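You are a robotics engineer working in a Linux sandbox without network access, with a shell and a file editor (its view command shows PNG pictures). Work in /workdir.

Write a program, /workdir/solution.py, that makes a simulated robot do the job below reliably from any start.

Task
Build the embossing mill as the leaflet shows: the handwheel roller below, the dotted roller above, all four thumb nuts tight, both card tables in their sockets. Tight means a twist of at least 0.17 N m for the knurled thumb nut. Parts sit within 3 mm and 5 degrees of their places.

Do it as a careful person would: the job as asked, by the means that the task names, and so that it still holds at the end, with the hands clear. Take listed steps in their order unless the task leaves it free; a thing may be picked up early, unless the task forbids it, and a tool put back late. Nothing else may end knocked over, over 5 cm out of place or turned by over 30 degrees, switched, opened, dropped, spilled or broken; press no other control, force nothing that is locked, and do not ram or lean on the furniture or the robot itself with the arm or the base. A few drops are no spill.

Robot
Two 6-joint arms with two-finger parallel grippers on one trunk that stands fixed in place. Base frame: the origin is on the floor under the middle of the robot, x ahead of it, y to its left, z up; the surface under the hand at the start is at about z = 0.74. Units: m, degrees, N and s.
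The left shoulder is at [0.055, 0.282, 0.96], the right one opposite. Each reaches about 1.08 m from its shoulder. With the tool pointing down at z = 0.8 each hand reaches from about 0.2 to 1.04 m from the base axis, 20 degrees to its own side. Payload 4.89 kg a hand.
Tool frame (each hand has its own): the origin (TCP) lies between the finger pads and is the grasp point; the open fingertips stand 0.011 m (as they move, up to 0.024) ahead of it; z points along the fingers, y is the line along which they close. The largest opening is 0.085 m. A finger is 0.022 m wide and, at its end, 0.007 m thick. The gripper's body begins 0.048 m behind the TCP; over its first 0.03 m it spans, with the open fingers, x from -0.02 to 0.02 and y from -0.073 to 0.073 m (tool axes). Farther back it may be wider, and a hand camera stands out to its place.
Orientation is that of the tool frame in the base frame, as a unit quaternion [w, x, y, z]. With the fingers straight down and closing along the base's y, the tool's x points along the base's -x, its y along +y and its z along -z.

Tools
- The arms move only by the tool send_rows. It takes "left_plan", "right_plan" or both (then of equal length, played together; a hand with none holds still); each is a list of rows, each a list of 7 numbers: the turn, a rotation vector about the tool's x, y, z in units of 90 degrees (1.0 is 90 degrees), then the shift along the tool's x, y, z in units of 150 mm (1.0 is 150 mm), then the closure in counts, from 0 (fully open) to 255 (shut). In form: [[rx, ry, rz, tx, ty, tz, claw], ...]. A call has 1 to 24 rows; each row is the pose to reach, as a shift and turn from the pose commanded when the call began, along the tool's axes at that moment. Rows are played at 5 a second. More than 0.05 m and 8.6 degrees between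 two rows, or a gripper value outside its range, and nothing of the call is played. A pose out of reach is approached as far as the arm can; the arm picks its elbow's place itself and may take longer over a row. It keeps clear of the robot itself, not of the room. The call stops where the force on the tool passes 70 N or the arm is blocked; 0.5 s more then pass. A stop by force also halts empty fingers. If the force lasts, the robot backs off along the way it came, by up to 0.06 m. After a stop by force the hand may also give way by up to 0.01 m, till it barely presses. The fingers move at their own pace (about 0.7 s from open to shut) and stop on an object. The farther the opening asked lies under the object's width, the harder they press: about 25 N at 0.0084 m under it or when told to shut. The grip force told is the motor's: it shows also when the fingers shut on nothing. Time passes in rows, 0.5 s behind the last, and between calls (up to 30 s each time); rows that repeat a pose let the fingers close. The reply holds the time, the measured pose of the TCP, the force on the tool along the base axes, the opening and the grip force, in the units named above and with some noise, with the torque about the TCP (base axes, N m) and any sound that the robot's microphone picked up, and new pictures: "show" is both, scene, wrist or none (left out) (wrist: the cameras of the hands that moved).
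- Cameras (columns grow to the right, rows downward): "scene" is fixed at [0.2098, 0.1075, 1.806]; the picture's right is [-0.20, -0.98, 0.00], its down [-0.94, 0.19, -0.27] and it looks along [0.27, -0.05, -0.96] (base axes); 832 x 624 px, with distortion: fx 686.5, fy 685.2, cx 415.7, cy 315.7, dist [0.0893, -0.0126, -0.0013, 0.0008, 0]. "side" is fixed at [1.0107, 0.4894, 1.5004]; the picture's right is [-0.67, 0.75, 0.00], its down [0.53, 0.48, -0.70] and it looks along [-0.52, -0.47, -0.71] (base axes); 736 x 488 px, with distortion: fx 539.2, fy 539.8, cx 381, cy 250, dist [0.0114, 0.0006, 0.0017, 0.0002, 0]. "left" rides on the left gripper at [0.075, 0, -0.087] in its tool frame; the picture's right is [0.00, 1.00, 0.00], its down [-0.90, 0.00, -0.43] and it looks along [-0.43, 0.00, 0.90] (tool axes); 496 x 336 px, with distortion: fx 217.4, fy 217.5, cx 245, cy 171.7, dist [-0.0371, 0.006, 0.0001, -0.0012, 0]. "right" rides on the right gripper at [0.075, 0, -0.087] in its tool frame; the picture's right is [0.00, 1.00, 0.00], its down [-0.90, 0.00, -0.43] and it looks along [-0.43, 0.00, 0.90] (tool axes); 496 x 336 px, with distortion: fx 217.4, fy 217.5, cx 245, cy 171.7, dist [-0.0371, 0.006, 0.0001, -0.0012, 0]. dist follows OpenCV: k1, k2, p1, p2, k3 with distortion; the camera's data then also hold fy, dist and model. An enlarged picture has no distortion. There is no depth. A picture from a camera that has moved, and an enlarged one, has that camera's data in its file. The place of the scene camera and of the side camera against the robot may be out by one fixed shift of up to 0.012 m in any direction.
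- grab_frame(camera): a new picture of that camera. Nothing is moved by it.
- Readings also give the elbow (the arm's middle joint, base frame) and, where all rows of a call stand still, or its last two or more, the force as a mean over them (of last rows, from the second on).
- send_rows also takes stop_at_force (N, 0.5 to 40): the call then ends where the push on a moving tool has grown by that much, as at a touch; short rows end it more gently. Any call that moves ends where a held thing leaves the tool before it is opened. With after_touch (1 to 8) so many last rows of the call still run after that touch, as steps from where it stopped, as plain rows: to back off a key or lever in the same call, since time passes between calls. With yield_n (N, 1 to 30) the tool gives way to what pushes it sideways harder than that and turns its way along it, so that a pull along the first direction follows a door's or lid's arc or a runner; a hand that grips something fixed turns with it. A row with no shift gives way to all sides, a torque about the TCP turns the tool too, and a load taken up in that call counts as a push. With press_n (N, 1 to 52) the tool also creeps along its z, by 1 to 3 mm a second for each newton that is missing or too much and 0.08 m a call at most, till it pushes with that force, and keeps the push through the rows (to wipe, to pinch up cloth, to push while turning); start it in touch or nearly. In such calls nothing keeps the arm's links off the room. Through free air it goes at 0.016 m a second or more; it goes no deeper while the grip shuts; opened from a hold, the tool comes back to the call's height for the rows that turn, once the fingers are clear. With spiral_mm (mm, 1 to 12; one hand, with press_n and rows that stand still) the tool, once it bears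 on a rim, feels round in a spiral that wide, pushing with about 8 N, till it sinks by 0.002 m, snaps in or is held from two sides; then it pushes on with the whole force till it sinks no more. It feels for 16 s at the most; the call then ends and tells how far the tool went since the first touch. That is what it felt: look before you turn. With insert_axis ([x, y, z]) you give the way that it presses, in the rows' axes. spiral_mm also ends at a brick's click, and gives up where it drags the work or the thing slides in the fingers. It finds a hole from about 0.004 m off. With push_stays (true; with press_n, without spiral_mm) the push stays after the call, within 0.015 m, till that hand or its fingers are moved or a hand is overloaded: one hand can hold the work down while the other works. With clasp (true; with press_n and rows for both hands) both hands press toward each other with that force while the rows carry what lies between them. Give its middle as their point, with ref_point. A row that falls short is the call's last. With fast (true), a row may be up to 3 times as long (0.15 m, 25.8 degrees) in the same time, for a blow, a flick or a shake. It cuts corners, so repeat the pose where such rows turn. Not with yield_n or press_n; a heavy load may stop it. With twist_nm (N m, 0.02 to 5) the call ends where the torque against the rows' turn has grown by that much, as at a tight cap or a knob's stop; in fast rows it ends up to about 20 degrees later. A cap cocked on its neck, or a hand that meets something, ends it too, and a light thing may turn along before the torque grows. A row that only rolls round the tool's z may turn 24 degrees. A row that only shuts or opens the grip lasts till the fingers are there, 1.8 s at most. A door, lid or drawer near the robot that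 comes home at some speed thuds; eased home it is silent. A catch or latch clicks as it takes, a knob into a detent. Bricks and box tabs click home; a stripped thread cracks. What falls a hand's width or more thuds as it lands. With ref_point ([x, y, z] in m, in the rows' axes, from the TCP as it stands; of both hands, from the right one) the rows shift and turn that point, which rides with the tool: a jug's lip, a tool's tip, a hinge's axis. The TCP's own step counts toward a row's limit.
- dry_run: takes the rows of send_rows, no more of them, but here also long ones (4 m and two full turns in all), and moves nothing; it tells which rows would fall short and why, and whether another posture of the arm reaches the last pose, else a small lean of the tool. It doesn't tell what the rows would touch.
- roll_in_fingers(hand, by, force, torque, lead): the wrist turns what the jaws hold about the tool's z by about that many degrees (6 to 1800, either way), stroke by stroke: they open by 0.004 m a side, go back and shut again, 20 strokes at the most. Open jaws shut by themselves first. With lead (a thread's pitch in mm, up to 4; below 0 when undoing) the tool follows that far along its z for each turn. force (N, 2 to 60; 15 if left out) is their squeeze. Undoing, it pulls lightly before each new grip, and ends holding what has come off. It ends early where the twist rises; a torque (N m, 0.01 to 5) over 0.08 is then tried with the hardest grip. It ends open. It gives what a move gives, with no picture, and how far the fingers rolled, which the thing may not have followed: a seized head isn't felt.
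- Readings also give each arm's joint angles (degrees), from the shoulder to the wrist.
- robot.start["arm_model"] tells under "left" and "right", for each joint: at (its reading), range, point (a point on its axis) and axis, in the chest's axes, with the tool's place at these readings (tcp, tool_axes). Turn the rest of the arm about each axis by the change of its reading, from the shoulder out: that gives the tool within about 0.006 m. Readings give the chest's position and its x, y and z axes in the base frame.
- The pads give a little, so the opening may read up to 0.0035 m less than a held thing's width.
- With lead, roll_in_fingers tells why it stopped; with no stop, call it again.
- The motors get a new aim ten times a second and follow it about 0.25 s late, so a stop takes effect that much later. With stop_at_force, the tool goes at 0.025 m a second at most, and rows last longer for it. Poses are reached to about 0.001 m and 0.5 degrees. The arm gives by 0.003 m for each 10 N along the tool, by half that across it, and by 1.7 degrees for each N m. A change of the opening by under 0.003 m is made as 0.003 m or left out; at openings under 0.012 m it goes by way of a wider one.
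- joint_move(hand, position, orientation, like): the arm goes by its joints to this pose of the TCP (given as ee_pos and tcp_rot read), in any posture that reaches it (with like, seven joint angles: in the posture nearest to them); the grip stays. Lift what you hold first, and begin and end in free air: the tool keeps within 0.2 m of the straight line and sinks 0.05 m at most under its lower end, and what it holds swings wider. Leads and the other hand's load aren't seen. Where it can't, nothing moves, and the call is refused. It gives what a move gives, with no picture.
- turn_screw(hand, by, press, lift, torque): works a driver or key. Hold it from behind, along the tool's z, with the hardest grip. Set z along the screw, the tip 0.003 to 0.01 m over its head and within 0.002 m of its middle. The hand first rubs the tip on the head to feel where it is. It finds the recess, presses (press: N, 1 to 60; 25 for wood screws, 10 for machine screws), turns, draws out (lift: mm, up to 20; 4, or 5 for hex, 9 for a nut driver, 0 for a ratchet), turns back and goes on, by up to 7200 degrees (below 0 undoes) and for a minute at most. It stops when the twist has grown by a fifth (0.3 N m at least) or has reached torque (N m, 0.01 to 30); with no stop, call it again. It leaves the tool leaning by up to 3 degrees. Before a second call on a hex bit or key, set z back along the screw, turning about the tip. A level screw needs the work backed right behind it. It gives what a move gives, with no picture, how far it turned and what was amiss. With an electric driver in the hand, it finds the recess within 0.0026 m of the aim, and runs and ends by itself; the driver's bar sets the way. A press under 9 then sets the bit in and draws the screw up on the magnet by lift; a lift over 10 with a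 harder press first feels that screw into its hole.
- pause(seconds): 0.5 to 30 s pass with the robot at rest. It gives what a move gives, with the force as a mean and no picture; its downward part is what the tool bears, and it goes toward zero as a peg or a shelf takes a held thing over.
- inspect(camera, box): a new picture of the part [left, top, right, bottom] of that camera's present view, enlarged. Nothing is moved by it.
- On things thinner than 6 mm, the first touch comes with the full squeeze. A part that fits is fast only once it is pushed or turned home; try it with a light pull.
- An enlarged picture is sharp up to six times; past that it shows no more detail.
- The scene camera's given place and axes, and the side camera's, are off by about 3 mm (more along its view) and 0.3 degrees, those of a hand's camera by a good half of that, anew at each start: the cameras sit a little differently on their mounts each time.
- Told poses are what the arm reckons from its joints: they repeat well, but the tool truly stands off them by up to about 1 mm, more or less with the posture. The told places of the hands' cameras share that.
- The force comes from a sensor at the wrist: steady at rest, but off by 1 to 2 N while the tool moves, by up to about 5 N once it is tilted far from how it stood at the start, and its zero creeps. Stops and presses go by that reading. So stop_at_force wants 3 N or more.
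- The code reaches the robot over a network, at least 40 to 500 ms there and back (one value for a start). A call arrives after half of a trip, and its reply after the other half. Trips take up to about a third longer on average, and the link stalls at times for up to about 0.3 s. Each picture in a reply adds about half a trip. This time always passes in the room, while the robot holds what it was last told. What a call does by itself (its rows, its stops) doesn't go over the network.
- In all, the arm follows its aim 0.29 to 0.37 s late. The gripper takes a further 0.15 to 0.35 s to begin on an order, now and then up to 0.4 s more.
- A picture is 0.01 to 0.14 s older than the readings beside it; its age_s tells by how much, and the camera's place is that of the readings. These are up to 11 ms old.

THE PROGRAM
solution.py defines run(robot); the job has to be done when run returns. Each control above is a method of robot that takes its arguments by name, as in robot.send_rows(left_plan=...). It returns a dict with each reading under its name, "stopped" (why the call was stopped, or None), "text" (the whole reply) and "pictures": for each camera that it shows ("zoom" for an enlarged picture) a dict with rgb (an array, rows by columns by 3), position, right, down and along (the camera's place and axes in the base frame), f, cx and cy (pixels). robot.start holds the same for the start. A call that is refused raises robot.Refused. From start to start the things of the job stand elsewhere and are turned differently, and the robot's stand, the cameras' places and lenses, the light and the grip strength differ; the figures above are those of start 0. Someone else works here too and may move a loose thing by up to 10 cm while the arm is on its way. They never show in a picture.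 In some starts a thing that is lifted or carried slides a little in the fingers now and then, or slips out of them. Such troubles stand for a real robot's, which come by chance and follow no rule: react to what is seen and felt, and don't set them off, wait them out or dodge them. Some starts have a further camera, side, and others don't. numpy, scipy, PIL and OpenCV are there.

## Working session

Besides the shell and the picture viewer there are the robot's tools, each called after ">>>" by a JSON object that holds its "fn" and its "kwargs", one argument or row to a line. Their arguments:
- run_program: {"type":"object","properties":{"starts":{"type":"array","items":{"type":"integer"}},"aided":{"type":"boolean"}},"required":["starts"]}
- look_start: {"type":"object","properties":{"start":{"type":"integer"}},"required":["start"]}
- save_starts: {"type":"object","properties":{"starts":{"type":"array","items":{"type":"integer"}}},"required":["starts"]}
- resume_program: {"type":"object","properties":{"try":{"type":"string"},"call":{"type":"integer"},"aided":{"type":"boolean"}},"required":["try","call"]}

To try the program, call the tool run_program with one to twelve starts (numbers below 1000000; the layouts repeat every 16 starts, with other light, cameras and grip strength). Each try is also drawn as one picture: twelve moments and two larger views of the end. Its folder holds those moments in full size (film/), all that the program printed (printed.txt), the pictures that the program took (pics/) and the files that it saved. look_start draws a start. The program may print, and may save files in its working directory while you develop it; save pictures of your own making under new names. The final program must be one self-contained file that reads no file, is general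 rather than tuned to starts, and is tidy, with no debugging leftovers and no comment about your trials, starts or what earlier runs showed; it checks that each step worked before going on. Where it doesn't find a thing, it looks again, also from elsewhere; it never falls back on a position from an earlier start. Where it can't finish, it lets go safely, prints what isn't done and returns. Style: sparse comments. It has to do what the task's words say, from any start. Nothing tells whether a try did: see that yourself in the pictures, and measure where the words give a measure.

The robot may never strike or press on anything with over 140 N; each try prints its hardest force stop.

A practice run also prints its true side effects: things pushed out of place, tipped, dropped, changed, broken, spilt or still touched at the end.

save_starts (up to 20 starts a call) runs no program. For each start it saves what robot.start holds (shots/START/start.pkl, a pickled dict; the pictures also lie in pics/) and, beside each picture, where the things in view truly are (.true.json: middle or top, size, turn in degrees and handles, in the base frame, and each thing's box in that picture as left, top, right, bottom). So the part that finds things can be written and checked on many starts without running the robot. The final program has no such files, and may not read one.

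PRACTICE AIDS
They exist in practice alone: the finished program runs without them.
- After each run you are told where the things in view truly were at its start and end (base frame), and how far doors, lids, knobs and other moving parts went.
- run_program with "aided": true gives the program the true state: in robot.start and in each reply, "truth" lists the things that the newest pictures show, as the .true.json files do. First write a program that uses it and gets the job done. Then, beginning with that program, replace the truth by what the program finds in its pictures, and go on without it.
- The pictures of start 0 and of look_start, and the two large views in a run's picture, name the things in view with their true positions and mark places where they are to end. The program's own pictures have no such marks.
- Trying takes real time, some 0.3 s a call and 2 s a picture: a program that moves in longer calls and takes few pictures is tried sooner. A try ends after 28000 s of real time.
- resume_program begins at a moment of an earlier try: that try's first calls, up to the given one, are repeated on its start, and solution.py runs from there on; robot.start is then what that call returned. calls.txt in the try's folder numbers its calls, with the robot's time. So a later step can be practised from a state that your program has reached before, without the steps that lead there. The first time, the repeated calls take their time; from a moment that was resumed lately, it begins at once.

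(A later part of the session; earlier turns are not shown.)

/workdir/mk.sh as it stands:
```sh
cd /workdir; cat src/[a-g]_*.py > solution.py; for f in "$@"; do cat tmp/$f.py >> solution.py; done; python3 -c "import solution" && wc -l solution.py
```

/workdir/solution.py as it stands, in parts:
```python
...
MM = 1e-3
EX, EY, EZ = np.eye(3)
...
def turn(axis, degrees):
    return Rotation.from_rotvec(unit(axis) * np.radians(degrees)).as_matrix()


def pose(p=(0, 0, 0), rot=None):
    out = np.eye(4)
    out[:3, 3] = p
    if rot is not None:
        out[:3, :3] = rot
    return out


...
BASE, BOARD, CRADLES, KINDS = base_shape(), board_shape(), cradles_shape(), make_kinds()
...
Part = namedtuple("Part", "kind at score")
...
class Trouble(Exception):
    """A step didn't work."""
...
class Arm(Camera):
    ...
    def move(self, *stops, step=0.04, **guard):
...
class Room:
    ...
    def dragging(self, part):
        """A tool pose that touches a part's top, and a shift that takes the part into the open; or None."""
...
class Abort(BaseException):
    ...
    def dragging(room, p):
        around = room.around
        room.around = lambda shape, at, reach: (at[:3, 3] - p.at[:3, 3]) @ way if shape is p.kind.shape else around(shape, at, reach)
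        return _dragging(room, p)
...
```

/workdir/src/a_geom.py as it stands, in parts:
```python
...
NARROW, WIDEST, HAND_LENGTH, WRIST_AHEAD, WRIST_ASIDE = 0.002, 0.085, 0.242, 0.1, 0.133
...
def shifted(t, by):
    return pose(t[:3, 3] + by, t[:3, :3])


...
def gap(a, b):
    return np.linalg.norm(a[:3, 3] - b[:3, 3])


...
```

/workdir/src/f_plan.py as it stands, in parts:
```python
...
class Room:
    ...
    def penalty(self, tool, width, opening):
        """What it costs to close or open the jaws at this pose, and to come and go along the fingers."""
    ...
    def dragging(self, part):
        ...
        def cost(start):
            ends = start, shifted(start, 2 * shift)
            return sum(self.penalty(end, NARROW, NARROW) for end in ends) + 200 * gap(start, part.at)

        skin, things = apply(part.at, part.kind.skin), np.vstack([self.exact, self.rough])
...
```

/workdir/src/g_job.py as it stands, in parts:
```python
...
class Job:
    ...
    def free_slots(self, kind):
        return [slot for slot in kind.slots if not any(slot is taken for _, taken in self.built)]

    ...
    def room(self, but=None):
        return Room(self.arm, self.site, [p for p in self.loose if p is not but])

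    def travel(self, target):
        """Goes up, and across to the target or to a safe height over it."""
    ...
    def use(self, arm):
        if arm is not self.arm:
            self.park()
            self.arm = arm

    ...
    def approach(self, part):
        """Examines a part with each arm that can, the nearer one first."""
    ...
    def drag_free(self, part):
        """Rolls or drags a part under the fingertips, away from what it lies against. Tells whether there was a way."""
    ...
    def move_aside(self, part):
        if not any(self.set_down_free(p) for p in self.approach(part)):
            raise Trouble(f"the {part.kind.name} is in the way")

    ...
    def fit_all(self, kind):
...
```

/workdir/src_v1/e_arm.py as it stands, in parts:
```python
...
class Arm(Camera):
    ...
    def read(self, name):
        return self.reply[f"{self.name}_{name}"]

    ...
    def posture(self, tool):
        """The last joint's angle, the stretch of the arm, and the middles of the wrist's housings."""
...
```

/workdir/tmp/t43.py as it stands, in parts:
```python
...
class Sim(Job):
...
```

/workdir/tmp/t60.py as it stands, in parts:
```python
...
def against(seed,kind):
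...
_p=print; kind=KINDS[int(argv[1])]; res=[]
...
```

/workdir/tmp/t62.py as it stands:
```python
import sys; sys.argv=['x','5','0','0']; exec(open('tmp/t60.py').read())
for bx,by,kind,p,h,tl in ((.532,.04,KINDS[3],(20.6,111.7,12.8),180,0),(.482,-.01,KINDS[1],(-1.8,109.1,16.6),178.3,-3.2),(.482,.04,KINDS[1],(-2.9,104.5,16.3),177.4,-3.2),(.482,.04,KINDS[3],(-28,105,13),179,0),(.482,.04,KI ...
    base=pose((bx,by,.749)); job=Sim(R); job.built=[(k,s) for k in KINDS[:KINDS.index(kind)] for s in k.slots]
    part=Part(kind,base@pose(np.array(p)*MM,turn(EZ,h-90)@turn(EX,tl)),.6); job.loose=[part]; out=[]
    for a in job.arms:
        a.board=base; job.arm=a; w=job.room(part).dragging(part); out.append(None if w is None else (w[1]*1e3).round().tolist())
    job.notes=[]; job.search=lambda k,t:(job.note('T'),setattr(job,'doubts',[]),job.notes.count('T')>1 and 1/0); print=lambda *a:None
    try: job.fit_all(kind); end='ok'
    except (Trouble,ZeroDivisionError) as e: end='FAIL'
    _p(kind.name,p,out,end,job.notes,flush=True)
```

```bash
cd /workdir && python3 - <<'E'
def sub(f,a,b):
    s=open(f).read(); assert s.count(a)==1,(f,a,s.count(a)); open(f,'w').write(s.replace(a,b))
sub('src/f_plan.py','''            ends = start, shifted(start, 2 * shift)
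            return sum(self.penalty(end, NARROW, NARROW) for end in ends) + 200 * gap(start, part.at)
''','''            ends = sum(self.penalty(shifted(start, far * shift), NARROW, NARROW) for far in (0, 2))
            return ends + 200 * gap(start, part.at) + 0.02 * abs(self.arm.posture(start)[0])
''')
E
diff -ru src_v1 src -x __pycache__; awk 'length>120' src/*.py; export OMP_NUM_THREADS=1; (timeout 300 python3 tmp/t43.py 500 506 > tmp/o3.txt 2>&1) & timeout 300 python3 tmp/t62.py > tmp/o0.txt 2>&1; wait; cut -c1-150 tmp/o3.txt tmp/o0.txt | head -30
```

```text
diff -ru -x __pycache__ src_v1/a_geom.py src/a_geom.py
--- src_v1/a_geom.py	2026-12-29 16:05:15.765015046 +0000
+++ src/a_geom.py	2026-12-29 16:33:21.866040393 +0000
@@ -15,7 +15,7 @@
 HANDS = ("left", "right")
 RNG = np.random.default_rng(0)
 DOWN = np.diag([-1.0, 1.0, -1.0])
-WIDEST, HAND_LENGTH, WRIST_AHEAD, WRIST_ASIDE = 0.085, 0.242, 0.1, 0.133
+NARROW, WIDEST, HAND_LENGTH, WRIST_AHEAD, WRIST_ASIDE = 0.002, 0.085, 0.242, 0.1, 0.133
 
 
 # ---------------------------------------------------------------- poses (4 x 4, metres)
diff -ru -x __pycache__ src_v1/b_models.py src/b_models.py
--- src_v1/b_models.py	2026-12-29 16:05:15.762179403 +0000
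+++ src/b_models.py	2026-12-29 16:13:41.343070824 +0000
@@ -203,4 +203,4 @@
 
 
 BASE, BOARD, CRADLES, KINDS = base_shape(), board_shape(), cradles_shape(), make_kinds()
-NUT, TABLE = KINDS[-2:]
+ROLLERS, NUT, TABLE = [kind for kind in KINDS if kind.axis == 1], *KINDS[-2:]
diff -ru -x __pycache__ src_v1/f_plan.py src/f_plan.py
--- src_v1/f_plan.py	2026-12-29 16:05:15.765563592 +0000
+++ src/f_plan.py	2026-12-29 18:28:16.311149404 +0000
@@ -145,20 +145,45 @@
                 return plan
         return None
 
+    def dragging(self, part):
+        """A tool pose that touches a part's top, and a shift that takes the part into the open; or None."""
+        def crowding(by):
+            return np.exp(-part.kind.shape.distance(apply(inv(shifted(part.at, by)), things)) / (5 * MM)).sum()
+
+        def cost(start):
+            ends = sum(self.penalty(shifted(start, far * shift), NARROW, NARROW) for far in (0, 2))
+            return ends + 200 * gap(start, part.at) + 0.02 * abs(self.arm.posture(start)[0])
+
+        skin, things = apply(part.at, part.kind.skin), np.vstack([self.exact, self.rough])
+        ways, tops = SPOKES[::15], skin[skin[:, 2] > skin[:, 2].max() - 1.5 * MM]
+        if part.kind in ROLLERS:
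+            ways = np.outer((1, -1), part.at[:3, 0])
+            tops = [apply(part.at, (0, y * MM, 13 * MM)) for y in range(-40, 41, 20)]
+        shift = min(0.013 * ways, key=crowding)
+        tool = min((pose(top - shift / 3 + EZ * fingertip(NARROW), turn(EZ, heading(shift) + yaw) @ DOWN)
+                    for top in tops for yaw in (0, 180)), key=cost)
+        helps = crowding(shift) < 0.8 * crowding(0)
+        return (tool, shift) if helps and cost(tool) < np.inf and self.passable([tool]) else None
+
     def righting(self, at):
         """What it would cost to lean the tool toward the top of a part that lies on its side."""
         x, z = unit(EZ - at[:3, 2]), -unit(EZ + at[:3, 2])
         return min(self.penalty(pose(at[:3, 3] - 0.035 * z, np.c_[x, np.cross(z, x), z]), WIDEST, WIDEST), 60)
 
     def spots(self, kind):
-        """Free places on the board where a part can be laid down, as goals. Upright is cheapest."""
-        rests = [(0, np.eye(3))] + [(0, t[:3, :3]) for t in kind.twins if t[2, 2] < 0][:1]
-        if kind.axis != 1:
+        """Free places where a part can be laid down, as goals. Upright, or in a cradle, is cheapest."""
+        rests, goals = [(0, np.eye(3))] + [(0, t[:3, :3]) for t in kind.twins if t[2, 2] < 0][:1], []
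+        if kind in ROLLERS:
+            for y, yaw in itertools.product((-0.115, 0.115), (0, 180)):
+                goal = self.site.board @ pose((-0.145, y, 0.03), turn(EZ, yaw))
+                if kind.shape.distance(apply(inv(goal), self.rough)).min(initial=np.inf) > 6 * MM:
+                    goals.append((-20, goal))
+        else:
             rests += [(cost, turn(EY if kind is TABLE else EX, a)) for cost, a in ((80, -90), (80, 90), (200, 180))]
         grid = np.mgrid[-0.16:0.041:0.02, -0.3:0.301:0.02, 0:1].reshape(3, -1).T
         bias = 0.03 * (grid[:, 1] * self.arm.side > -0.03)
         grid, things = apply(self.site.board, grid), np.vstack([self.exact[::3], self.rough[::3]])
-        free, goals = cdist(grid[:, :2], things[:, :2]).min(1) + bias, []
+        free = cdist(grid[:, :2], things[:, :2]).min(1) + bias
         for _ in range(5):
             spot = grid[free.argmax()]
             free[np.linalg.norm(grid - spot, axis=1) < 0.07] = -1
diff -ru -x __pycache__ src_v1/g_job.py src/g_job.py
--- src_v1/g_job.py	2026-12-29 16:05:15.765995845 +0000
+++ src/g_job.py	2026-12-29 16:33:21.870243742 +0000
@@ -242,7 +242,9 @@
         fit = max(slid + [calm], key=lambda f: f.score * (1.1 if f is calm else 1))
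         if fit.score < 0.3:
             raise Trouble(f"the {kind.name} doesn't sit in the fingers as it should")
-        arm.load = Load(kind, inv(arm.at) @ fit.at, width)
+        # A roller's height shows poorly from along its length, and it can only have sunk in the fingers.
+        risen = max(fit.at[2, 3] - at[2, 3], 0) if kind in ROLLERS else 0
+        arm.load = Load(kind, inv(arm.at) @ shifted(fit.at, -EZ * risen), width)
         return views[0]
 
     def aim(self, goal):
@@ -372,6 +374,20 @@
             self.cleared.append(plan.goal)
         return bool(plan)
 
+    def drag_free(self, part):
+        """Rolls or drags a part under the fingertips, away from what it lies against. Tells whether there was a way."""
+        arm, way = self.arm, self.room(part).dragging(part)
+        if way:
+            (tool, shift), arm.opening = way, NARROW
+            self.travel(tool)
+            arm.move(shifted(tool, EZ * 8 * MM), step=0.02)
+            if not arm.move(shifted(tool, -EZ * 6 * MM), step=MM, stop_at_force=3):
+                raise Trouble(f"the {part.kind.name} has moved")
+            arm.move(shifted(arm.at, 2 * shift), step=2 * MM, press_n=5)
+            arm.move(shifted(arm.at, EZ * 0.02), step=2 * MM)
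+            self.loose = [p._replace(at=shifted(p.at, shift)) if p is part else p for p in self.loose]
+        return bool(way)
+
     def move_aside(self, part):
         if not any(self.set_down_free(p) for p in self.approach(part)):
             raise Trouble(f"the {part.kind.name} is in the way")
@@ -432,6 +448,9 @@
                 return
         others = [(apart(part, p.kind.shape, p.at), p) for p in self.loose if p is not part]
         room, nearest = min(others, key=lambda o: o[0] + 0.002 * chance * RNG.random(), default=(np.inf, None))
+        wedged = min(apart(part, *solid) for solid in self.site.solids) < min(room + 5 * MM, 0.02)
+        if wedged and any(self.drag_free(p) for p in self.approach(part)):
+            return
         if room > 0.06:
             raise Trouble(f"there is no way to take the {kind.name}")
         self.move_aside(nearest)
500 [0.582 0.04 ] ok  38s
501 [0.732 0.04 ] ok  65s
502 [0.482 0.04 ] ok lay:beari 68s
503 [0.532 0.04 ] ok  53s
504 [ 0.432 -0.06 ] ok lay:lower 69s
thumb nut 0 of 0
dotted roller (20.6, 111.7, 12.8) [[0.0, 13.0, 0.0], [0.0, 13.0, 0.0]] ok ['drag']
handwheel roller (-1.8, 109.1, 16.6) [[0.0, 13.0, 0.0], [0.0, 13.0, 0.0]] ok ['drag']
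handwheel roller (-2.9, 104.5, 16.3) [[1.0, 13.0, 0.0], [1.0, 13.0, 0.0]] ok ['drag']
dotted roller (-28, 105, 13) [[0.0, 13.0, 0.0], [0.0, 13.0, 0.0]] ok ['drag']
dotted roller (-145, 115, 26) [None, None] ok []
dotted roller (-143, 116, 24.5) [None, None] ok []
handwheel roller (-145, -115, 26) [None, None] ok []
dotted roller (-116, 0, 13) [[13.0, 0.0, 0.0], [13.0, 0.0, 0.0]] ok []
dotted roller (-175, 0, 13) [[-13.0, -0.0, -0.0], [-13.0, -0.0, -0.0]] ok []
dotted roller (78, 0, 13) [[13.0, 0.0, 0.0], [13.0, 0.0, 0.0]] FAIL ['drag', 'T', 'T']
```

```bash
cd /workdir && python3 - <<'E'
def sub(f,a,b):
    s=open(f).read(); assert s.count(a)==1,(f,a,s.count(a)); open(f,'w').write(s.replace(a,b))
def cut(f,a,b,new):
    s=open(f).read(); i=s.index(a); j=s.index(b,i); open(f,'w').write(s[:i]+new+s[j:])
cut('src/g_job.py','    def drag_free(self','    def move_aside(self','''    def drag_free(self, part):
        """Rolls or drags a part under the fingertips, away from what it lies against. Tells whether there was a way."""
        for arm in sorted(self.arms, key=lambda a: a is not self.arm):
            self.use(arm)
            way = self.room(part).dragging(part)
            if way:
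                (tool, shift), arm.opening = way, NARROW
                self.travel(tool)
                arm.move(shifted(tool, EZ * 8 * MM), step=0.02)
                if not arm.move(shifted(tool, -EZ * 6 * MM), step=MM, stop_at_force=3):
                    raise Trouble(f"the {part.kind.name} has moved")
                arm.move(shifted(arm.at, 2 * shift), step=2 * MM, press_n=5)
                arm.move(shifted(arm.at, EZ * 0.02), step=2 * MM)
                self.loose = [p._replace(at=shifted(p.at, shift)) if p is part else p for p in self.loose]
                return True
        return False

''')
sub('src/g_job.py','if wedged and any(self.drag_free(p) for p in self.approach(part)):','if wedged and self.drag_free(part):')
E
./mk.sh; awk 'length>120' solution.py; cp solution.py tmp/final_v2.py; cat > tmp/t63.py <<'E'
"""runs the real drag_free with stubbed motions"""
import sys; sys.argv=['x','5','0','0']; exec(open('tmp/t60.py').read())
del Sim.drag_free
Arm.move=lambda self,*s,**k:(_p('  move',self.name,(s[-1][:3,3]*1e3).round(),k),'stop_at_force' in k)[1]
base=pose((.482,.04,.749)); kind=KINDS[3]; job=Sim(R); job.built=[(k,s) for k in KINDS[:3] for s in k.slots]
job.loose=[Part(kind,base@pose(np.array((-28,105,13))*MM,turn(EZ,89)),.6)]; job.notes=[]
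for a in job.arms: a.board=base
job.fit_all(kind); _p(job.notes,job.free_slots(kind))
E
OMP_NUM_THREADS=1 timeout 300 python3 tmp/t63.py | head; rm -rf runs/031*/pics runs/028*/pics
```

```text
1783 solution.py
thumb nut 0 of 0
  move right [454. 141. 807.] {'step': 0.02}
  move right [454. 141. 793.] {'step': 0.001, 'stop_at_force': 3}
  move right [ 594. -300. 1073.] {'step': 0.002, 'press_n': 5}
  move right [ 594. -326. 1093.] {'step': 0.002}
[] []
```

```bash
cd /workdir && cmp solution.py tmp/final_v2.py && wc -l solution.py && python3 -c "import ast;ast.parse(open('solution.py').read())" && ls
```

```text
1783 solution.py
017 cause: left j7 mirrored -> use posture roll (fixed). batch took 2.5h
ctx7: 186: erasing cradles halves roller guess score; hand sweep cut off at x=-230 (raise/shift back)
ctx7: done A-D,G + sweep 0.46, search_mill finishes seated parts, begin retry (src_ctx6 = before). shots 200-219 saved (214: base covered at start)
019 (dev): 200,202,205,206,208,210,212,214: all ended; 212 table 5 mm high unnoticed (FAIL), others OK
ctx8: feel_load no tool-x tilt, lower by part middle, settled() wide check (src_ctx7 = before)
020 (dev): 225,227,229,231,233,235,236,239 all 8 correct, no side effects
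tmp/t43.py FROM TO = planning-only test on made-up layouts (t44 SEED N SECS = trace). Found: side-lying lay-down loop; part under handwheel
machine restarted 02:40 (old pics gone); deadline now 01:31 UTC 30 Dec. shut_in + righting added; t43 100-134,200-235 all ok
brief.sh
ex1.py
ex2.py
lib0.py
mk.sh
mont.py
pics
pics.py
runs
shots
solution.py
src
src_v1
start0
tmp
```

>>> {"fn": "run_program", "kwargs": {
  "starts": [416,417,418,419,420,421,422,423]
}}

```text
start 416: the program ran to its end; ended at 1428 s after 692 calls; force stops 0; side effects: none; picture: runs/032_start416/film.png
truly, at the start (base frame, m): lower bearing block middle [0.677, 0.022, 0.759], turned 172.0 degrees; lower bearing block middle [0.54, -0.353, 0.756], turned 112.0 degrees; spacer block middle [0.593, 0.213, 0.762], turned -64.0 degrees; spacer block middle [0.387, 0.04, 0.762], turned 85.0 degrees; bearing cap middle [0.539, 0.379, 0.757], turned 54.0 degrees; bearing cap middle [0.453, -0.225, 0.757], turned 71.0 degrees; handwheel roller middle [0.437, -0.091, 0.775], turned -90.0 degrees; dotted roller middle [0.437, 0.155, 0.775], turned -90.0 degrees; card table middle [0.623, 0.417, 0.772], turned -85.0 degrees; card table middle [0.636, -0.257, 0.772], turned -93.0 degrees; knurled thumb nut middle [0.567, 0.298, 0.755], turned -166.0 degrees; knurled thumb nut middle [0.683, 0.276, 0.755], turned 77.0 degrees; knurled thumb nut middle [0.51, 0.192, 0.755], turned -136.0 degrees; knurled thumb nut middle [0.694, -0.207, 0.751], turned 165.0 degrees; embossing mill leaflet middle [0.851, 0.039, 0.873], turned -83.0 degrees; mill base middle [0.582, 0.04, 0.796], turned -90.0 degrees
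truly, at the end (base frame, m): lower bearing block middle [0.582, 0.11, 0.776], turned 90.0 degrees; lower bearing block middle [0.582, -0.03, 0.776], turned -90.0 degrees; spacer block middle [0.582, 0.111, 0.8], turned -90.0 degrees; spacer block middle [0.582, -0.03, 0.8], turned 90.0 degrees; bearing cap middle [0.582, 0.111, 0.821], turned -90.0 degrees; bearing cap middle [0.582, -0.029, 0.821], turned 89.0 degrees; handwheel roller middle [0.582, 0.025, 0.786], turned -90.0 degrees; dotted roller middle [0.582, 0.04, 0.812], turned -90.0 degrees; card table middle [0.624, 0.04, 0.79], turned -90.0 degrees; card table middle [0.54, 0.04, 0.79], turned -90.0 degrees; knurled thumb nut middle [0.61, -0.029, 0.835], turned 179.0 degrees; knurled thumb nut middle [0.554, 0.111, 0.835], turned 68.0 degrees; knurled thumb nut middle [0.61, 0.111, 0.835], turned -138.0 degrees; knurled thumb nut middle [0.554, -0.029, 0.835], turned 165.0 degrees
stopped in row 11 (right hand): the held thing left the tool; the commanded pose is now the measured one; trying again
stopped in row 12 (right hand): the held thing left the tool; the commanded pose is now the measured one; trying again
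all parts are fitted and the nuts are tight

start 417: the program ran to its end; ended at 1486 s after 736 calls; force stops 0; side effects: none; picture: runs/032_start417/film.png
truly, at the start (base frame, m): lower bearing block middle [0.284, 0.044, 0.759], turned 83.0 degrees; lower bearing block middle [0.452, -0.215, 0.759], turned -90.0 degrees; spacer block middle [0.452, 0.185, 0.762], turned -90.0 degrees; spacer block middle [0.446, -0.083, 0.762], turned -74.0 degrees; bearing cap middle [0.521, 0.241, 0.757], turned 124.0 degrees; bearing cap middle [0.484, -0.175, 0.757], turned 80.0 degrees; handwheel roller middle [0.337, -0.091, 0.775], turned -90.0 degrees; dotted roller middle [0.337, 0.155, 0.775], turned -90.0 degrees; card table middle [0.557, 0.383, 0.772], turned -11.0 degrees; card table middle [0.527, -0.296, 0.772], turned 36.0 degrees; knurled thumb nut middle [0.381, 0.203, 0.755], turned -108.0 degrees; knurled thumb nut middle [0.369, 0.352, 0.755], turned -37.0 degrees; knurled thumb nut middle [0.393, -0.256, 0.755], turned 88.0 degrees; knurled thumb nut middle [0.325, -0.249, 0.755], turned 9.0 degrees; embossing mill leaflet middle [0.729, 0.014, 0.873], turned -85.0 degrees; mill base middle [0.482, 0.04, 0.796], turned -90.0 degrees
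truly, at the end (base frame, m): lower bearing block middle [0.482, 0.111, 0.776], turned 90.0 degrees; lower bearing block middle [0.482, -0.03, 0.776], turned -90.0 degrees; spacer block middle [0.482, -0.029, 0.8], turned -90.0 degrees; spacer block middle [0.482, 0.11, 0.8], turned 90.0 degrees; bearing cap middle [0.482, 0.11, 0.821], turned 90.0 degrees; bearing cap middle [0.483, -0.03, 0.821], turned -90.0 degrees; handwheel roller middle [0.482, 0.026, 0.786], turned -90.0 degrees; dotted roller middle [0.482, 0.041, 0.812], turned -90.0 degrees; card table middle [0.524, 0.041, 0.79], turned -90.0 degrees; card table middle [0.44, 0.041, 0.79], turned 89.0 degrees; knurled thumb nut middle [0.51, 0.11, 0.835], turned -111.0 degrees; knurled thumb nut middle [0.454, 0.11, 0.835], turned -55.0 degrees; knurled thumb nut middle [0.51, -0.03, 0.835], turned 120.0 degrees; knurled thumb nut middle [0.454, -0.03, 0.835], turned 6.0 degrees
stopped in row 5 (right hand): the held thing left the tool; the commanded pose is now the measured one; trying again
the thumb nut has moved; trying again
stopped in row 5 (left hand): the held thing left the tool; the commanded pose is now the measured one; trying again
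all parts are fitted and the nuts are tight

start 418: the program ran to its end; ended at 1273 s after 596 calls; force stops 0; side effects: none; picture: runs/032_start418/film.png
truly, at the start (base frame, m): lower bearing block middle [0.677, 0.386, 0.759], turned -165.0 degrees; lower bearing block middle [0.621, -0.141, 0.759], turned 9.0 degrees; spacer block middle [0.332, 0.149, 0.75], turned -3.0 degrees; spacer block middle [0.559, 0.166, 0.762], turned -77.0 degrees; bearing cap middle [0.562, 0.281, 0.757], turned -98.0 degrees; bearing cap middle [0.467, -0.272, 0.757], turned 52.0 degrees; handwheel roller middle [0.374, -0.179, 0.767], turned -78.0 degrees; dotted roller middle [0.437, 0.155, 0.775], turned -90.0 degrees; card table middle [0.502, 0.359, 0.772], turned 12.0 degrees; card table middle [0.575, -0.319, 0.772], turned 96.0 degrees; knurled thumb nut middle [0.472, 0.262, 0.755], turned 8.0 degrees; knurled thumb nut middle [0.484, 0.085, 0.755], turned 41.0 degrees; knurled thumb nut middle [0.662, -0.35, 0.749], turned 116.0 degrees; knurled thumb nut middle [0.396, 0.051, 0.755], turned 19.0 degrees; mill base middle [0.582, 0.04, 0.796], turned -90.0 degrees; grey work board middle [0.522, 0.04, 0.759], turned -90.0 degrees
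truly, at the end (base frame, m): lower bearing block middle [0.582, 0.11, 0.776], turned -90.0 degrees; lower bearing block middle [0.582, -0.029, 0.776], turned 90.0 degrees; spacer block middle [0.582, -0.03, 0.8], turned 90.0 degrees; spacer block middle [0.583, 0.111, 0.8], turned 90.0 degrees; bearing cap middle [0.583, 0.11, 0.821], turned -90.0 degrees; bearing cap middle [0.582, -0.03, 0.821], turned -90.0 degrees; handwheel roller middle [0.582, 0.024, 0.786], turned -90.0 degrees; dotted roller middle [0.582, 0.04, 0.812], turned -90.0 degrees; card table middle [0.54, 0.04, 0.79], turned 90.0 degrees; card table middle [0.625, 0.04, 0.79], turned 90.0 degrees; knurled thumb nut middle [0.61, 0.11, 0.835], turned 15.0 degrees; knurled thumb nut middle [0.554, 0.11, 0.835], turned 7.0 degrees; knurled thumb nut middle [0.554, -0.03, 0.835], turned 28.0 degrees; knurled thumb nut middle [0.61, -0.03, 0.835], turned 5.0 degrees; embossing mill leaflet middle [0.835, 0.003, 0.873], turned -88.0 degrees
all parts are fitted and the nuts are tight

start 419: the program ran to its end; ended at 1361 s after 683 calls; force stops 0; side effects: none; picture: runs/032_start419/film.png
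truly, at the start (base frame, m): lower bearing block middle [0.605, 0.331, 0.759], turned -13.0 degrees; lower bearing block middle [0.679, -0.209, 0.759], turned 77.0 degrees; spacer block middle [0.516, 0.014, 0.762], turned -56.0 degrees; spacer block middle [0.776, -0.286, 0.762], turned 15.0 degrees; bearing cap middle [0.672, 0.213, 0.757], turned -65.0 degrees; bearing cap middle [0.747, -0.12, 0.757], turned 124.0 degrees; handwheel roller middle [0.49, -0.149, 0.767], turned 99.0 degrees; dotted roller middle [0.537, 0.155, 0.775], turned -90.0 degrees; card table middle [0.732, 0.354, 0.772], turned -92.0 degrees; card table middle [0.653, -0.299, 0.772], turned 165.0 degrees; knurled thumb nut middle [0.556, 0.272, 0.755], turned -95.0 degrees; knurled thumb nut middle [0.718, 0.266, 0.755], turned -178.0 degrees; knurled thumb nut middle [0.557, -0.243, 0.755], turned 96.0 degrees; knurled thumb nut middle [0.592, -0.065, 0.755], turned -100.0 degrees; mill base middle [0.682, 0.04, 0.796], turned -90.0 degrees; grey work board middle [0.622, 0.04, 0.759], turned -90.0 degrees
truly, at the end (base frame, m): lower bearing block middle [0.681, 0.11, 0.776], turned -90.0 degrees; lower bearing block middle [0.681, -0.03, 0.776], turned 90.0 degrees; spacer block middle [0.681, -0.03, 0.8], turned -90.0 degrees; spacer block middle [0.682, 0.111, 0.8], turned -90.0 degrees; bearing cap middle [0.682, 0.111, 0.821], turned -90.0 degrees; bearing cap middle [0.681, -0.03, 0.821], turned 90.0 degrees; handwheel roller middle [0.681, 0.024, 0.786], turned -90.0 degrees; dotted roller middle [0.681, 0.04, 0.812], turned -90.0 degrees; card table middle [0.723, 0.04, 0.79], turned -90.0 degrees; card table middle [0.639, 0.041, 0.79], turned 90.0 degrees; knurled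 thumb nut middle [0.654, 0.11, 0.835], turned -143.0 degrees; knurled thumb nut middle [0.71, 0.11, 0.835], turned 98.0 degrees; knurled thumb nut middle [0.709, -0.03, 0.835], turned 73.0 degrees; knurled thumb nut middle [0.653, -0.03, 0.835], turned -109.0 degrees
stopped in row 6 (left hand): the held thing left the tool; the commanded pose is now the measured one; trying again
stopped in row 5 (right hand): the held thing left the tool; the commanded pose is now the measured one; trying again
all parts are fitted and the nuts are tight

start 420: the program ran to its end; ended at 1812 s after 784 calls; force stops 0; side effects: none; picture: runs/032_start420/film.png
truly, at the start (base frame, m): lower bearing block middle [0.393, 0.32, 0.759], turned -64.0 degrees; lower bearing block middle [0.511, -0.248, 0.759], turned 8.0 degrees; spacer block middle [0.502, 0.451, 0.75], turned 83.0 degrees; spacer block middle [0.477, -0.127, 0.762], turned -166.0 degrees; bearing cap middle [0.326, 0.205, 0.757], turned 168.0 degrees; bearing cap middle [0.445, -0.305, 0.757], turned 10.0 degrees; handwheel roller middle [0.331, 0.02, 0.767], turned 87.0 degrees; dotted roller middle [0.387, 0.155, 0.775], turned -90.0 degrees; card table middle [0.499, 0.271, 0.772], turned 60.0 degrees; card table middle [0.33, -0.194, 0.772], turned -1.0 degrees; knurled thumb nut middle [0.428, 0.127, 0.755], turned -120.0 degrees; knurled thumb nut middle [0.647, 0.386, 0.749], turned 7.0 degrees; knurled thumb nut middle [0.632, -0.245, 0.755], turned -158.0 degrees; knurled thumb nut middle [0.418, -0.071, 0.755], turned 30.0 degrees; embossing mill leaflet middle [0.797, 0.006, 0.873], turned -79.0 degrees; mill base middle [0.532, 0.04, 0.796], turned -90.0 degrees
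truly, at the end (base frame, m): lower bearing block middle [0.533, 0.109, 0.776], turned -90.0 degrees; lower bearing block middle [0.531, -0.031, 0.776], turned 89.0 degrees; spacer block middle [0.532, 0.109, 0.8], turned 90.0 degrees; spacer block middle [0.531, -0.031, 0.8], turned -91.0 degrees; bearing cap middle [0.532, 0.109, 0.821], turned -92.0 degrees; bearing cap middle [0.532, -0.03, 0.821], turned 90.0 degrees; handwheel roller middle [0.532, 0.022, 0.786], turned -90.0 degrees; dotted roller middle [0.532, 0.039, 0.812], turned 90.0 degrees; card table middle [0.49, 0.04, 0.79], turned 90.0 degrees; card table middle [0.574, 0.039, 0.79], turned -91.0 degrees; knurled thumb nut middle [0.56, 0.109, 0.835], turned -138.0 degrees; knurled thumb nut middle [0.504, 0.109, 0.835], turned -78.0 degrees; knurled thumb nut middle [0.503, -0.031, 0.835], turned -171.0 degrees; knurled thumb nut middle [0.559, -0.031, 0.835], turned 20.0 degrees; embossing mill leaflet middle [0.797, 0.006, 0.873], turned -79.0 degrees
the spacer block has moved; trying again
stopped in row 9 (left hand): the held thing left the tool; the commanded pose is now the measured one; trying again
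stopped in row 4 (left hand): the held thing left the tool; the commanded pose is now the measured one; trying again
stopped in row 5 (left hand): the held thing left the tool; the commanded pose is now the measured one; trying again
all parts are fitted and the nuts are tight

start 421: the program ran to its end; ended at 1298 s after 644 calls; force stops 0; side effects: none; picture: runs/032_start421/film.png
truly, at the start (base frame, m): lower bearing block middle [0.627, 0.248, 0.759], turned 77.0 degrees; lower bearing block middle [0.481, -0.237, 0.759], turned -41.0 degrees; spacer block middle [0.552, 0.185, 0.762], turned -90.0 degrees; spacer block middle [0.636, -0.369, 0.75], turned 75.0 degrees; bearing cap middle [0.483, -0.067, 0.757], turned 179.0 degrees; bearing cap middle [0.585, -0.203, 0.757], turned -21.0 degrees; handwheel roller middle [0.437, -0.091, 0.775], turned -90.0 degrees; dotted roller middle [0.437, 0.155, 0.775], turned -90.0 degrees; card table middle [0.589, 0.386, 0.772], turned 173.0 degrees; card table middle [0.555, -0.317, 0.772], turned 88.0 degrees; knurled thumb nut middle [0.389, 0.1, 0.755], turned 11.0 degrees; knurled thumb nut middle [0.483, 0.376, 0.755], turned 162.0 degrees; knurled thumb nut middle [0.673, -0.205, 0.755], turned 90.0 degrees; knurled thumb nut middle [0.385, -0.013, 0.755], turned -26.0 degrees; mill base middle [0.582, 0.04, 0.796], turned -90.0 degrees; grey work board middle [0.522, 0.04, 0.759], turned -90.0 degrees
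truly, at the end (base frame, m): lower bearing block middle [0.581, 0.11, 0.776], turned 90.0 degrees; lower bearing block middle [0.581, -0.03, 0.776], turned -90.0 degrees; spacer block middle [0.581, 0.11, 0.8], turned -90.0 degrees; spacer block middle [0.581, -0.03, 0.8], turned -90.0 degrees; bearing cap middle [0.581, -0.03, 0.821], turned 91.0 degrees; bearing cap middle [0.58, 0.11, 0.821], turned -90.0 degrees; handwheel roller middle [0.581, 0.024, 0.786], turned -90.0 degrees; dotted roller middle [0.581, 0.04, 0.812], turned -90.0 degrees; card table middle [0.539, 0.04, 0.79], turned 90.0 degrees; card table middle [0.622, 0.04, 0.79], turned 90.0 degrees; knurled thumb nut middle [0.553, 0.11, 0.835], turned 3.0 degrees; knurled thumb nut middle [0.609, 0.11, 0.835], turned 140.0 degrees; knurled thumb nut middle [0.609, -0.03, 0.835], turned 74.0 degrees; knurled thumb nut middle [0.553, -0.03, 0.835], turned -36.0 degrees
the fingers missed the thumb nut; trying again
all parts are fitted and the nuts are tight

start 422: the program ran to its end; ended at 1279 s after 624 calls; force stops 0; side effects: none; picture: runs/032_start422/film.png
truly, at the start (base frame, m): lower bearing block middle [0.479, 0.205, 0.759], turned 4.0 degrees; lower bearing block middle [0.619, -0.216, 0.759], turned 116.0 degrees; spacer block middle [0.693, 0.307, 0.761], turned -97.0 degrees; spacer block middle [0.594, -0.353, 0.76], turned -44.0 degrees; bearing cap middle [0.385, 0.157, 0.757], turned -1.0 degrees; bearing cap middle [0.536, -0.119, 0.757], turned -147.0 degrees; handwheel roller middle [0.437, -0.091, 0.775], turned -90.0 degrees; dotted roller middle [0.437, 0.155, 0.775], turned -90.0 degrees; card table middle [0.559, 0.437, 0.769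], turned -112.0 degrees; card table middle [0.471, -0.263, 0.772], turned 161.0 degrees; knurled thumb nut middle [0.391, 0.049, 0.755], turned -89.0 degrees; knurled thumb nut middle [0.677, 0.079, 0.755], turned -56.0 degrees; knurled thumb nut middle [0.361, -0.037, 0.755], turned -119.0 degrees; knurled thumb nut middle [0.699, -0.236, 0.746], turned 45.0 degrees; mill base middle [0.582, 0.04, 0.796], turned -90.0 degrees; grey work board middle [0.522, 0.04, 0.759], turned -90.0 degrees
truly, at the end (base frame, m): lower bearing block middle [0.582, 0.111, 0.776], turned -90.0 degrees; lower bearing block middle [0.582, -0.029, 0.776], turned 89.0 degrees; spacer block middle [0.582, 0.111, 0.8], turned -90.0 degrees; spacer block middle [0.582, -0.029, 0.8], turned -90.0 degrees; bearing cap middle [0.583, 0.111, 0.821], turned -90.0 degrees; bearing cap middle [0.582, -0.029, 0.821], turned 90.0 degrees; handwheel roller middle [0.582, 0.025, 0.786], turned -90.0 degrees; dotted roller middle [0.582, 0.04, 0.812], turned -90.0 degrees; card table middle [0.54, 0.041, 0.79], turned -90.0 degrees; card table middle [0.624, 0.041, 0.79], turned 90.0 degrees; knurled thumb nut middle [0.61, 0.111, 0.835], turned -89.0 degrees; knurled thumb nut middle [0.554, 0.111, 0.835], turned -62.0 degrees; knurled thumb nut middle [0.554, -0.029, 0.835], turned -120.0 degrees; knurled thumb nut middle [0.61, -0.029, 0.835], turned 42.0 degrees
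stopped in row 5 (left hand): the held thing left the tool; the commanded pose is now the measured one; trying again
all parts are fitted and the nuts are tight

start 423: the program ran to its end; ended at 1209 s after 592 calls; force stops 0; side effects: none; picture: runs/032_start423/film.png
truly, at the start (base frame, m): lower bearing block middle [0.552, 0.183, 0.759], turned -99.0 degrees; lower bearing block middle [0.698, -0.227, 0.757], turned 78.0 degrees; spacer block middle [0.358, 0.103, 0.762], turned -118.0 degrees; spacer block middle [0.659, -0.295, 0.762], turned -109.0 degrees; bearing cap middle [0.355, 0.197, 0.756], turned 123.0 degrees; bearing cap middle [0.519, -0.126, 0.757], turned -90.0 degrees; handwheel roller middle [0.437, -0.091, 0.775], turned -90.0 degrees; dotted roller middle [0.437, 0.155, 0.775], turned -90.0 degrees; card table middle [0.574, 0.356, 0.772], turned -45.0 degrees; card table middle [0.537, -0.318, 0.772], turned 131.0 degrees; knurled thumb nut middle [0.439, 0.293, 0.755], turned -23.0 degrees; knurled thumb nut middle [0.686, 0.409, 0.755], turned 126.0 degrees; knurled thumb nut middle [0.623, -0.085, 0.755], turned 2.0 degrees; knurled thumb nut middle [0.482, 0.094, 0.755], turned 92.0 degrees; mill base middle [0.582, 0.04, 0.796], turned -90.0 degrees; grey work board middle [0.522, 0.04, 0.759], turned -90.0 degrees
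truly, at the end (base frame, m): lower bearing block middle [0.581, 0.109, 0.776], turned -90.0 degrees; lower bearing block middle [0.581, -0.031, 0.776], turned 90.0 degrees; spacer block middle [0.582, 0.109, 0.8], turned 90.0 degrees; spacer block middle [0.581, -0.031, 0.8], turned 90.0 degrees; bearing cap middle [0.582, 0.109, 0.821], turned -90.0 degrees; bearing cap middle [0.581, -0.031, 0.821], turned -90.0 degrees; handwheel roller middle [0.581, 0.022, 0.786], turned -90.0 degrees; dotted roller middle [0.581, 0.04, 0.812], turned 90.0 degrees; card table middle [0.624, 0.039, 0.79], turned -91.0 degrees; card table middle [0.54, 0.039, 0.79], turned 89.0 degrees; knurled thumb nut middle [0.609, -0.031, 0.835], turned -42.0 degrees; knurled thumb nut middle [0.61, 0.109, 0.835], turned 104.0 degrees; knurled thumb nut middle [0.553, -0.031, 0.835], turned 21.0 degrees; knurled thumb nut middle [0.554, 0.109, 0.835], turned 74.0 degrees
all parts are fitted and the nuts are tight
```

```bash
cd /workdir; ls runs/032_start416 runs/032_start416/film | head -40; for s in 416 417 418 419 420 421 422 423; do echo "== $s"; cat runs/032_start$s/printed.txt | cut -c1-160; done; df -h /workdir | tail -1
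```

```text
runs/032_start416:
calls.txt
film
film.png
pics
printed.txt
solution.py

runs/032_start416/film:
00_0s.png
01_27s.png
02_52s.png
03_142s.png
04_198s.png
05_302s.png
06_442s.png
07_555s.png
08_689s.png
09_962s.png
10_1185s.png
11_1428s.png
== 416
stopped in row 11 (right hand): the held thing left the tool; the commanded pose is now the measured one; trying again
stopped in row 12 (right hand): the held thing left the tool; the commanded pose is now the measured one; trying again
all parts are fitted and the nuts are tight
== 417
stopped in row 5 (right hand): the held thing left the tool; the commanded pose is now the measured one; trying again
the thumb nut has moved; trying again
stopped in row 5 (left hand): the held thing left the tool; the commanded pose is now the measured one; trying again
all parts are fitted and the nuts are tight
== 418
all parts are fitted and the nuts are tight
== 419
stopped in row 6 (left hand): the held thing left the tool; the commanded pose is now the measured one; trying again
stopped in row 5 (right hand): the held thing left the tool; the commanded pose is now the measured one; trying again
all parts are fitted and the nuts are tight
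== 420
the spacer block has moved; trying again
stopped in row 9 (left hand): the held thing left the tool; the commanded pose is now the measured one; trying again
stopped in row 4 (left hand): the held thing left the tool; the commanded pose is now the measured one; trying again
stopped in row 5 (left hand): the held thing left the tool; the commanded pose is now the measured one; trying again
all parts are fitted and the nuts are tight
== 421
the fingers missed the thumb nut; trying again
all parts are fitted and the nuts are tight
== 422
stopped in row 5 (left hand): the held thing left the tool; the commanded pose is now the measured one; trying again
all parts are fitted and the nuts are tight
== 423
all parts are fitted and the nuts are tight
/dev/vda        252G  4.8G   77G   6% /
```

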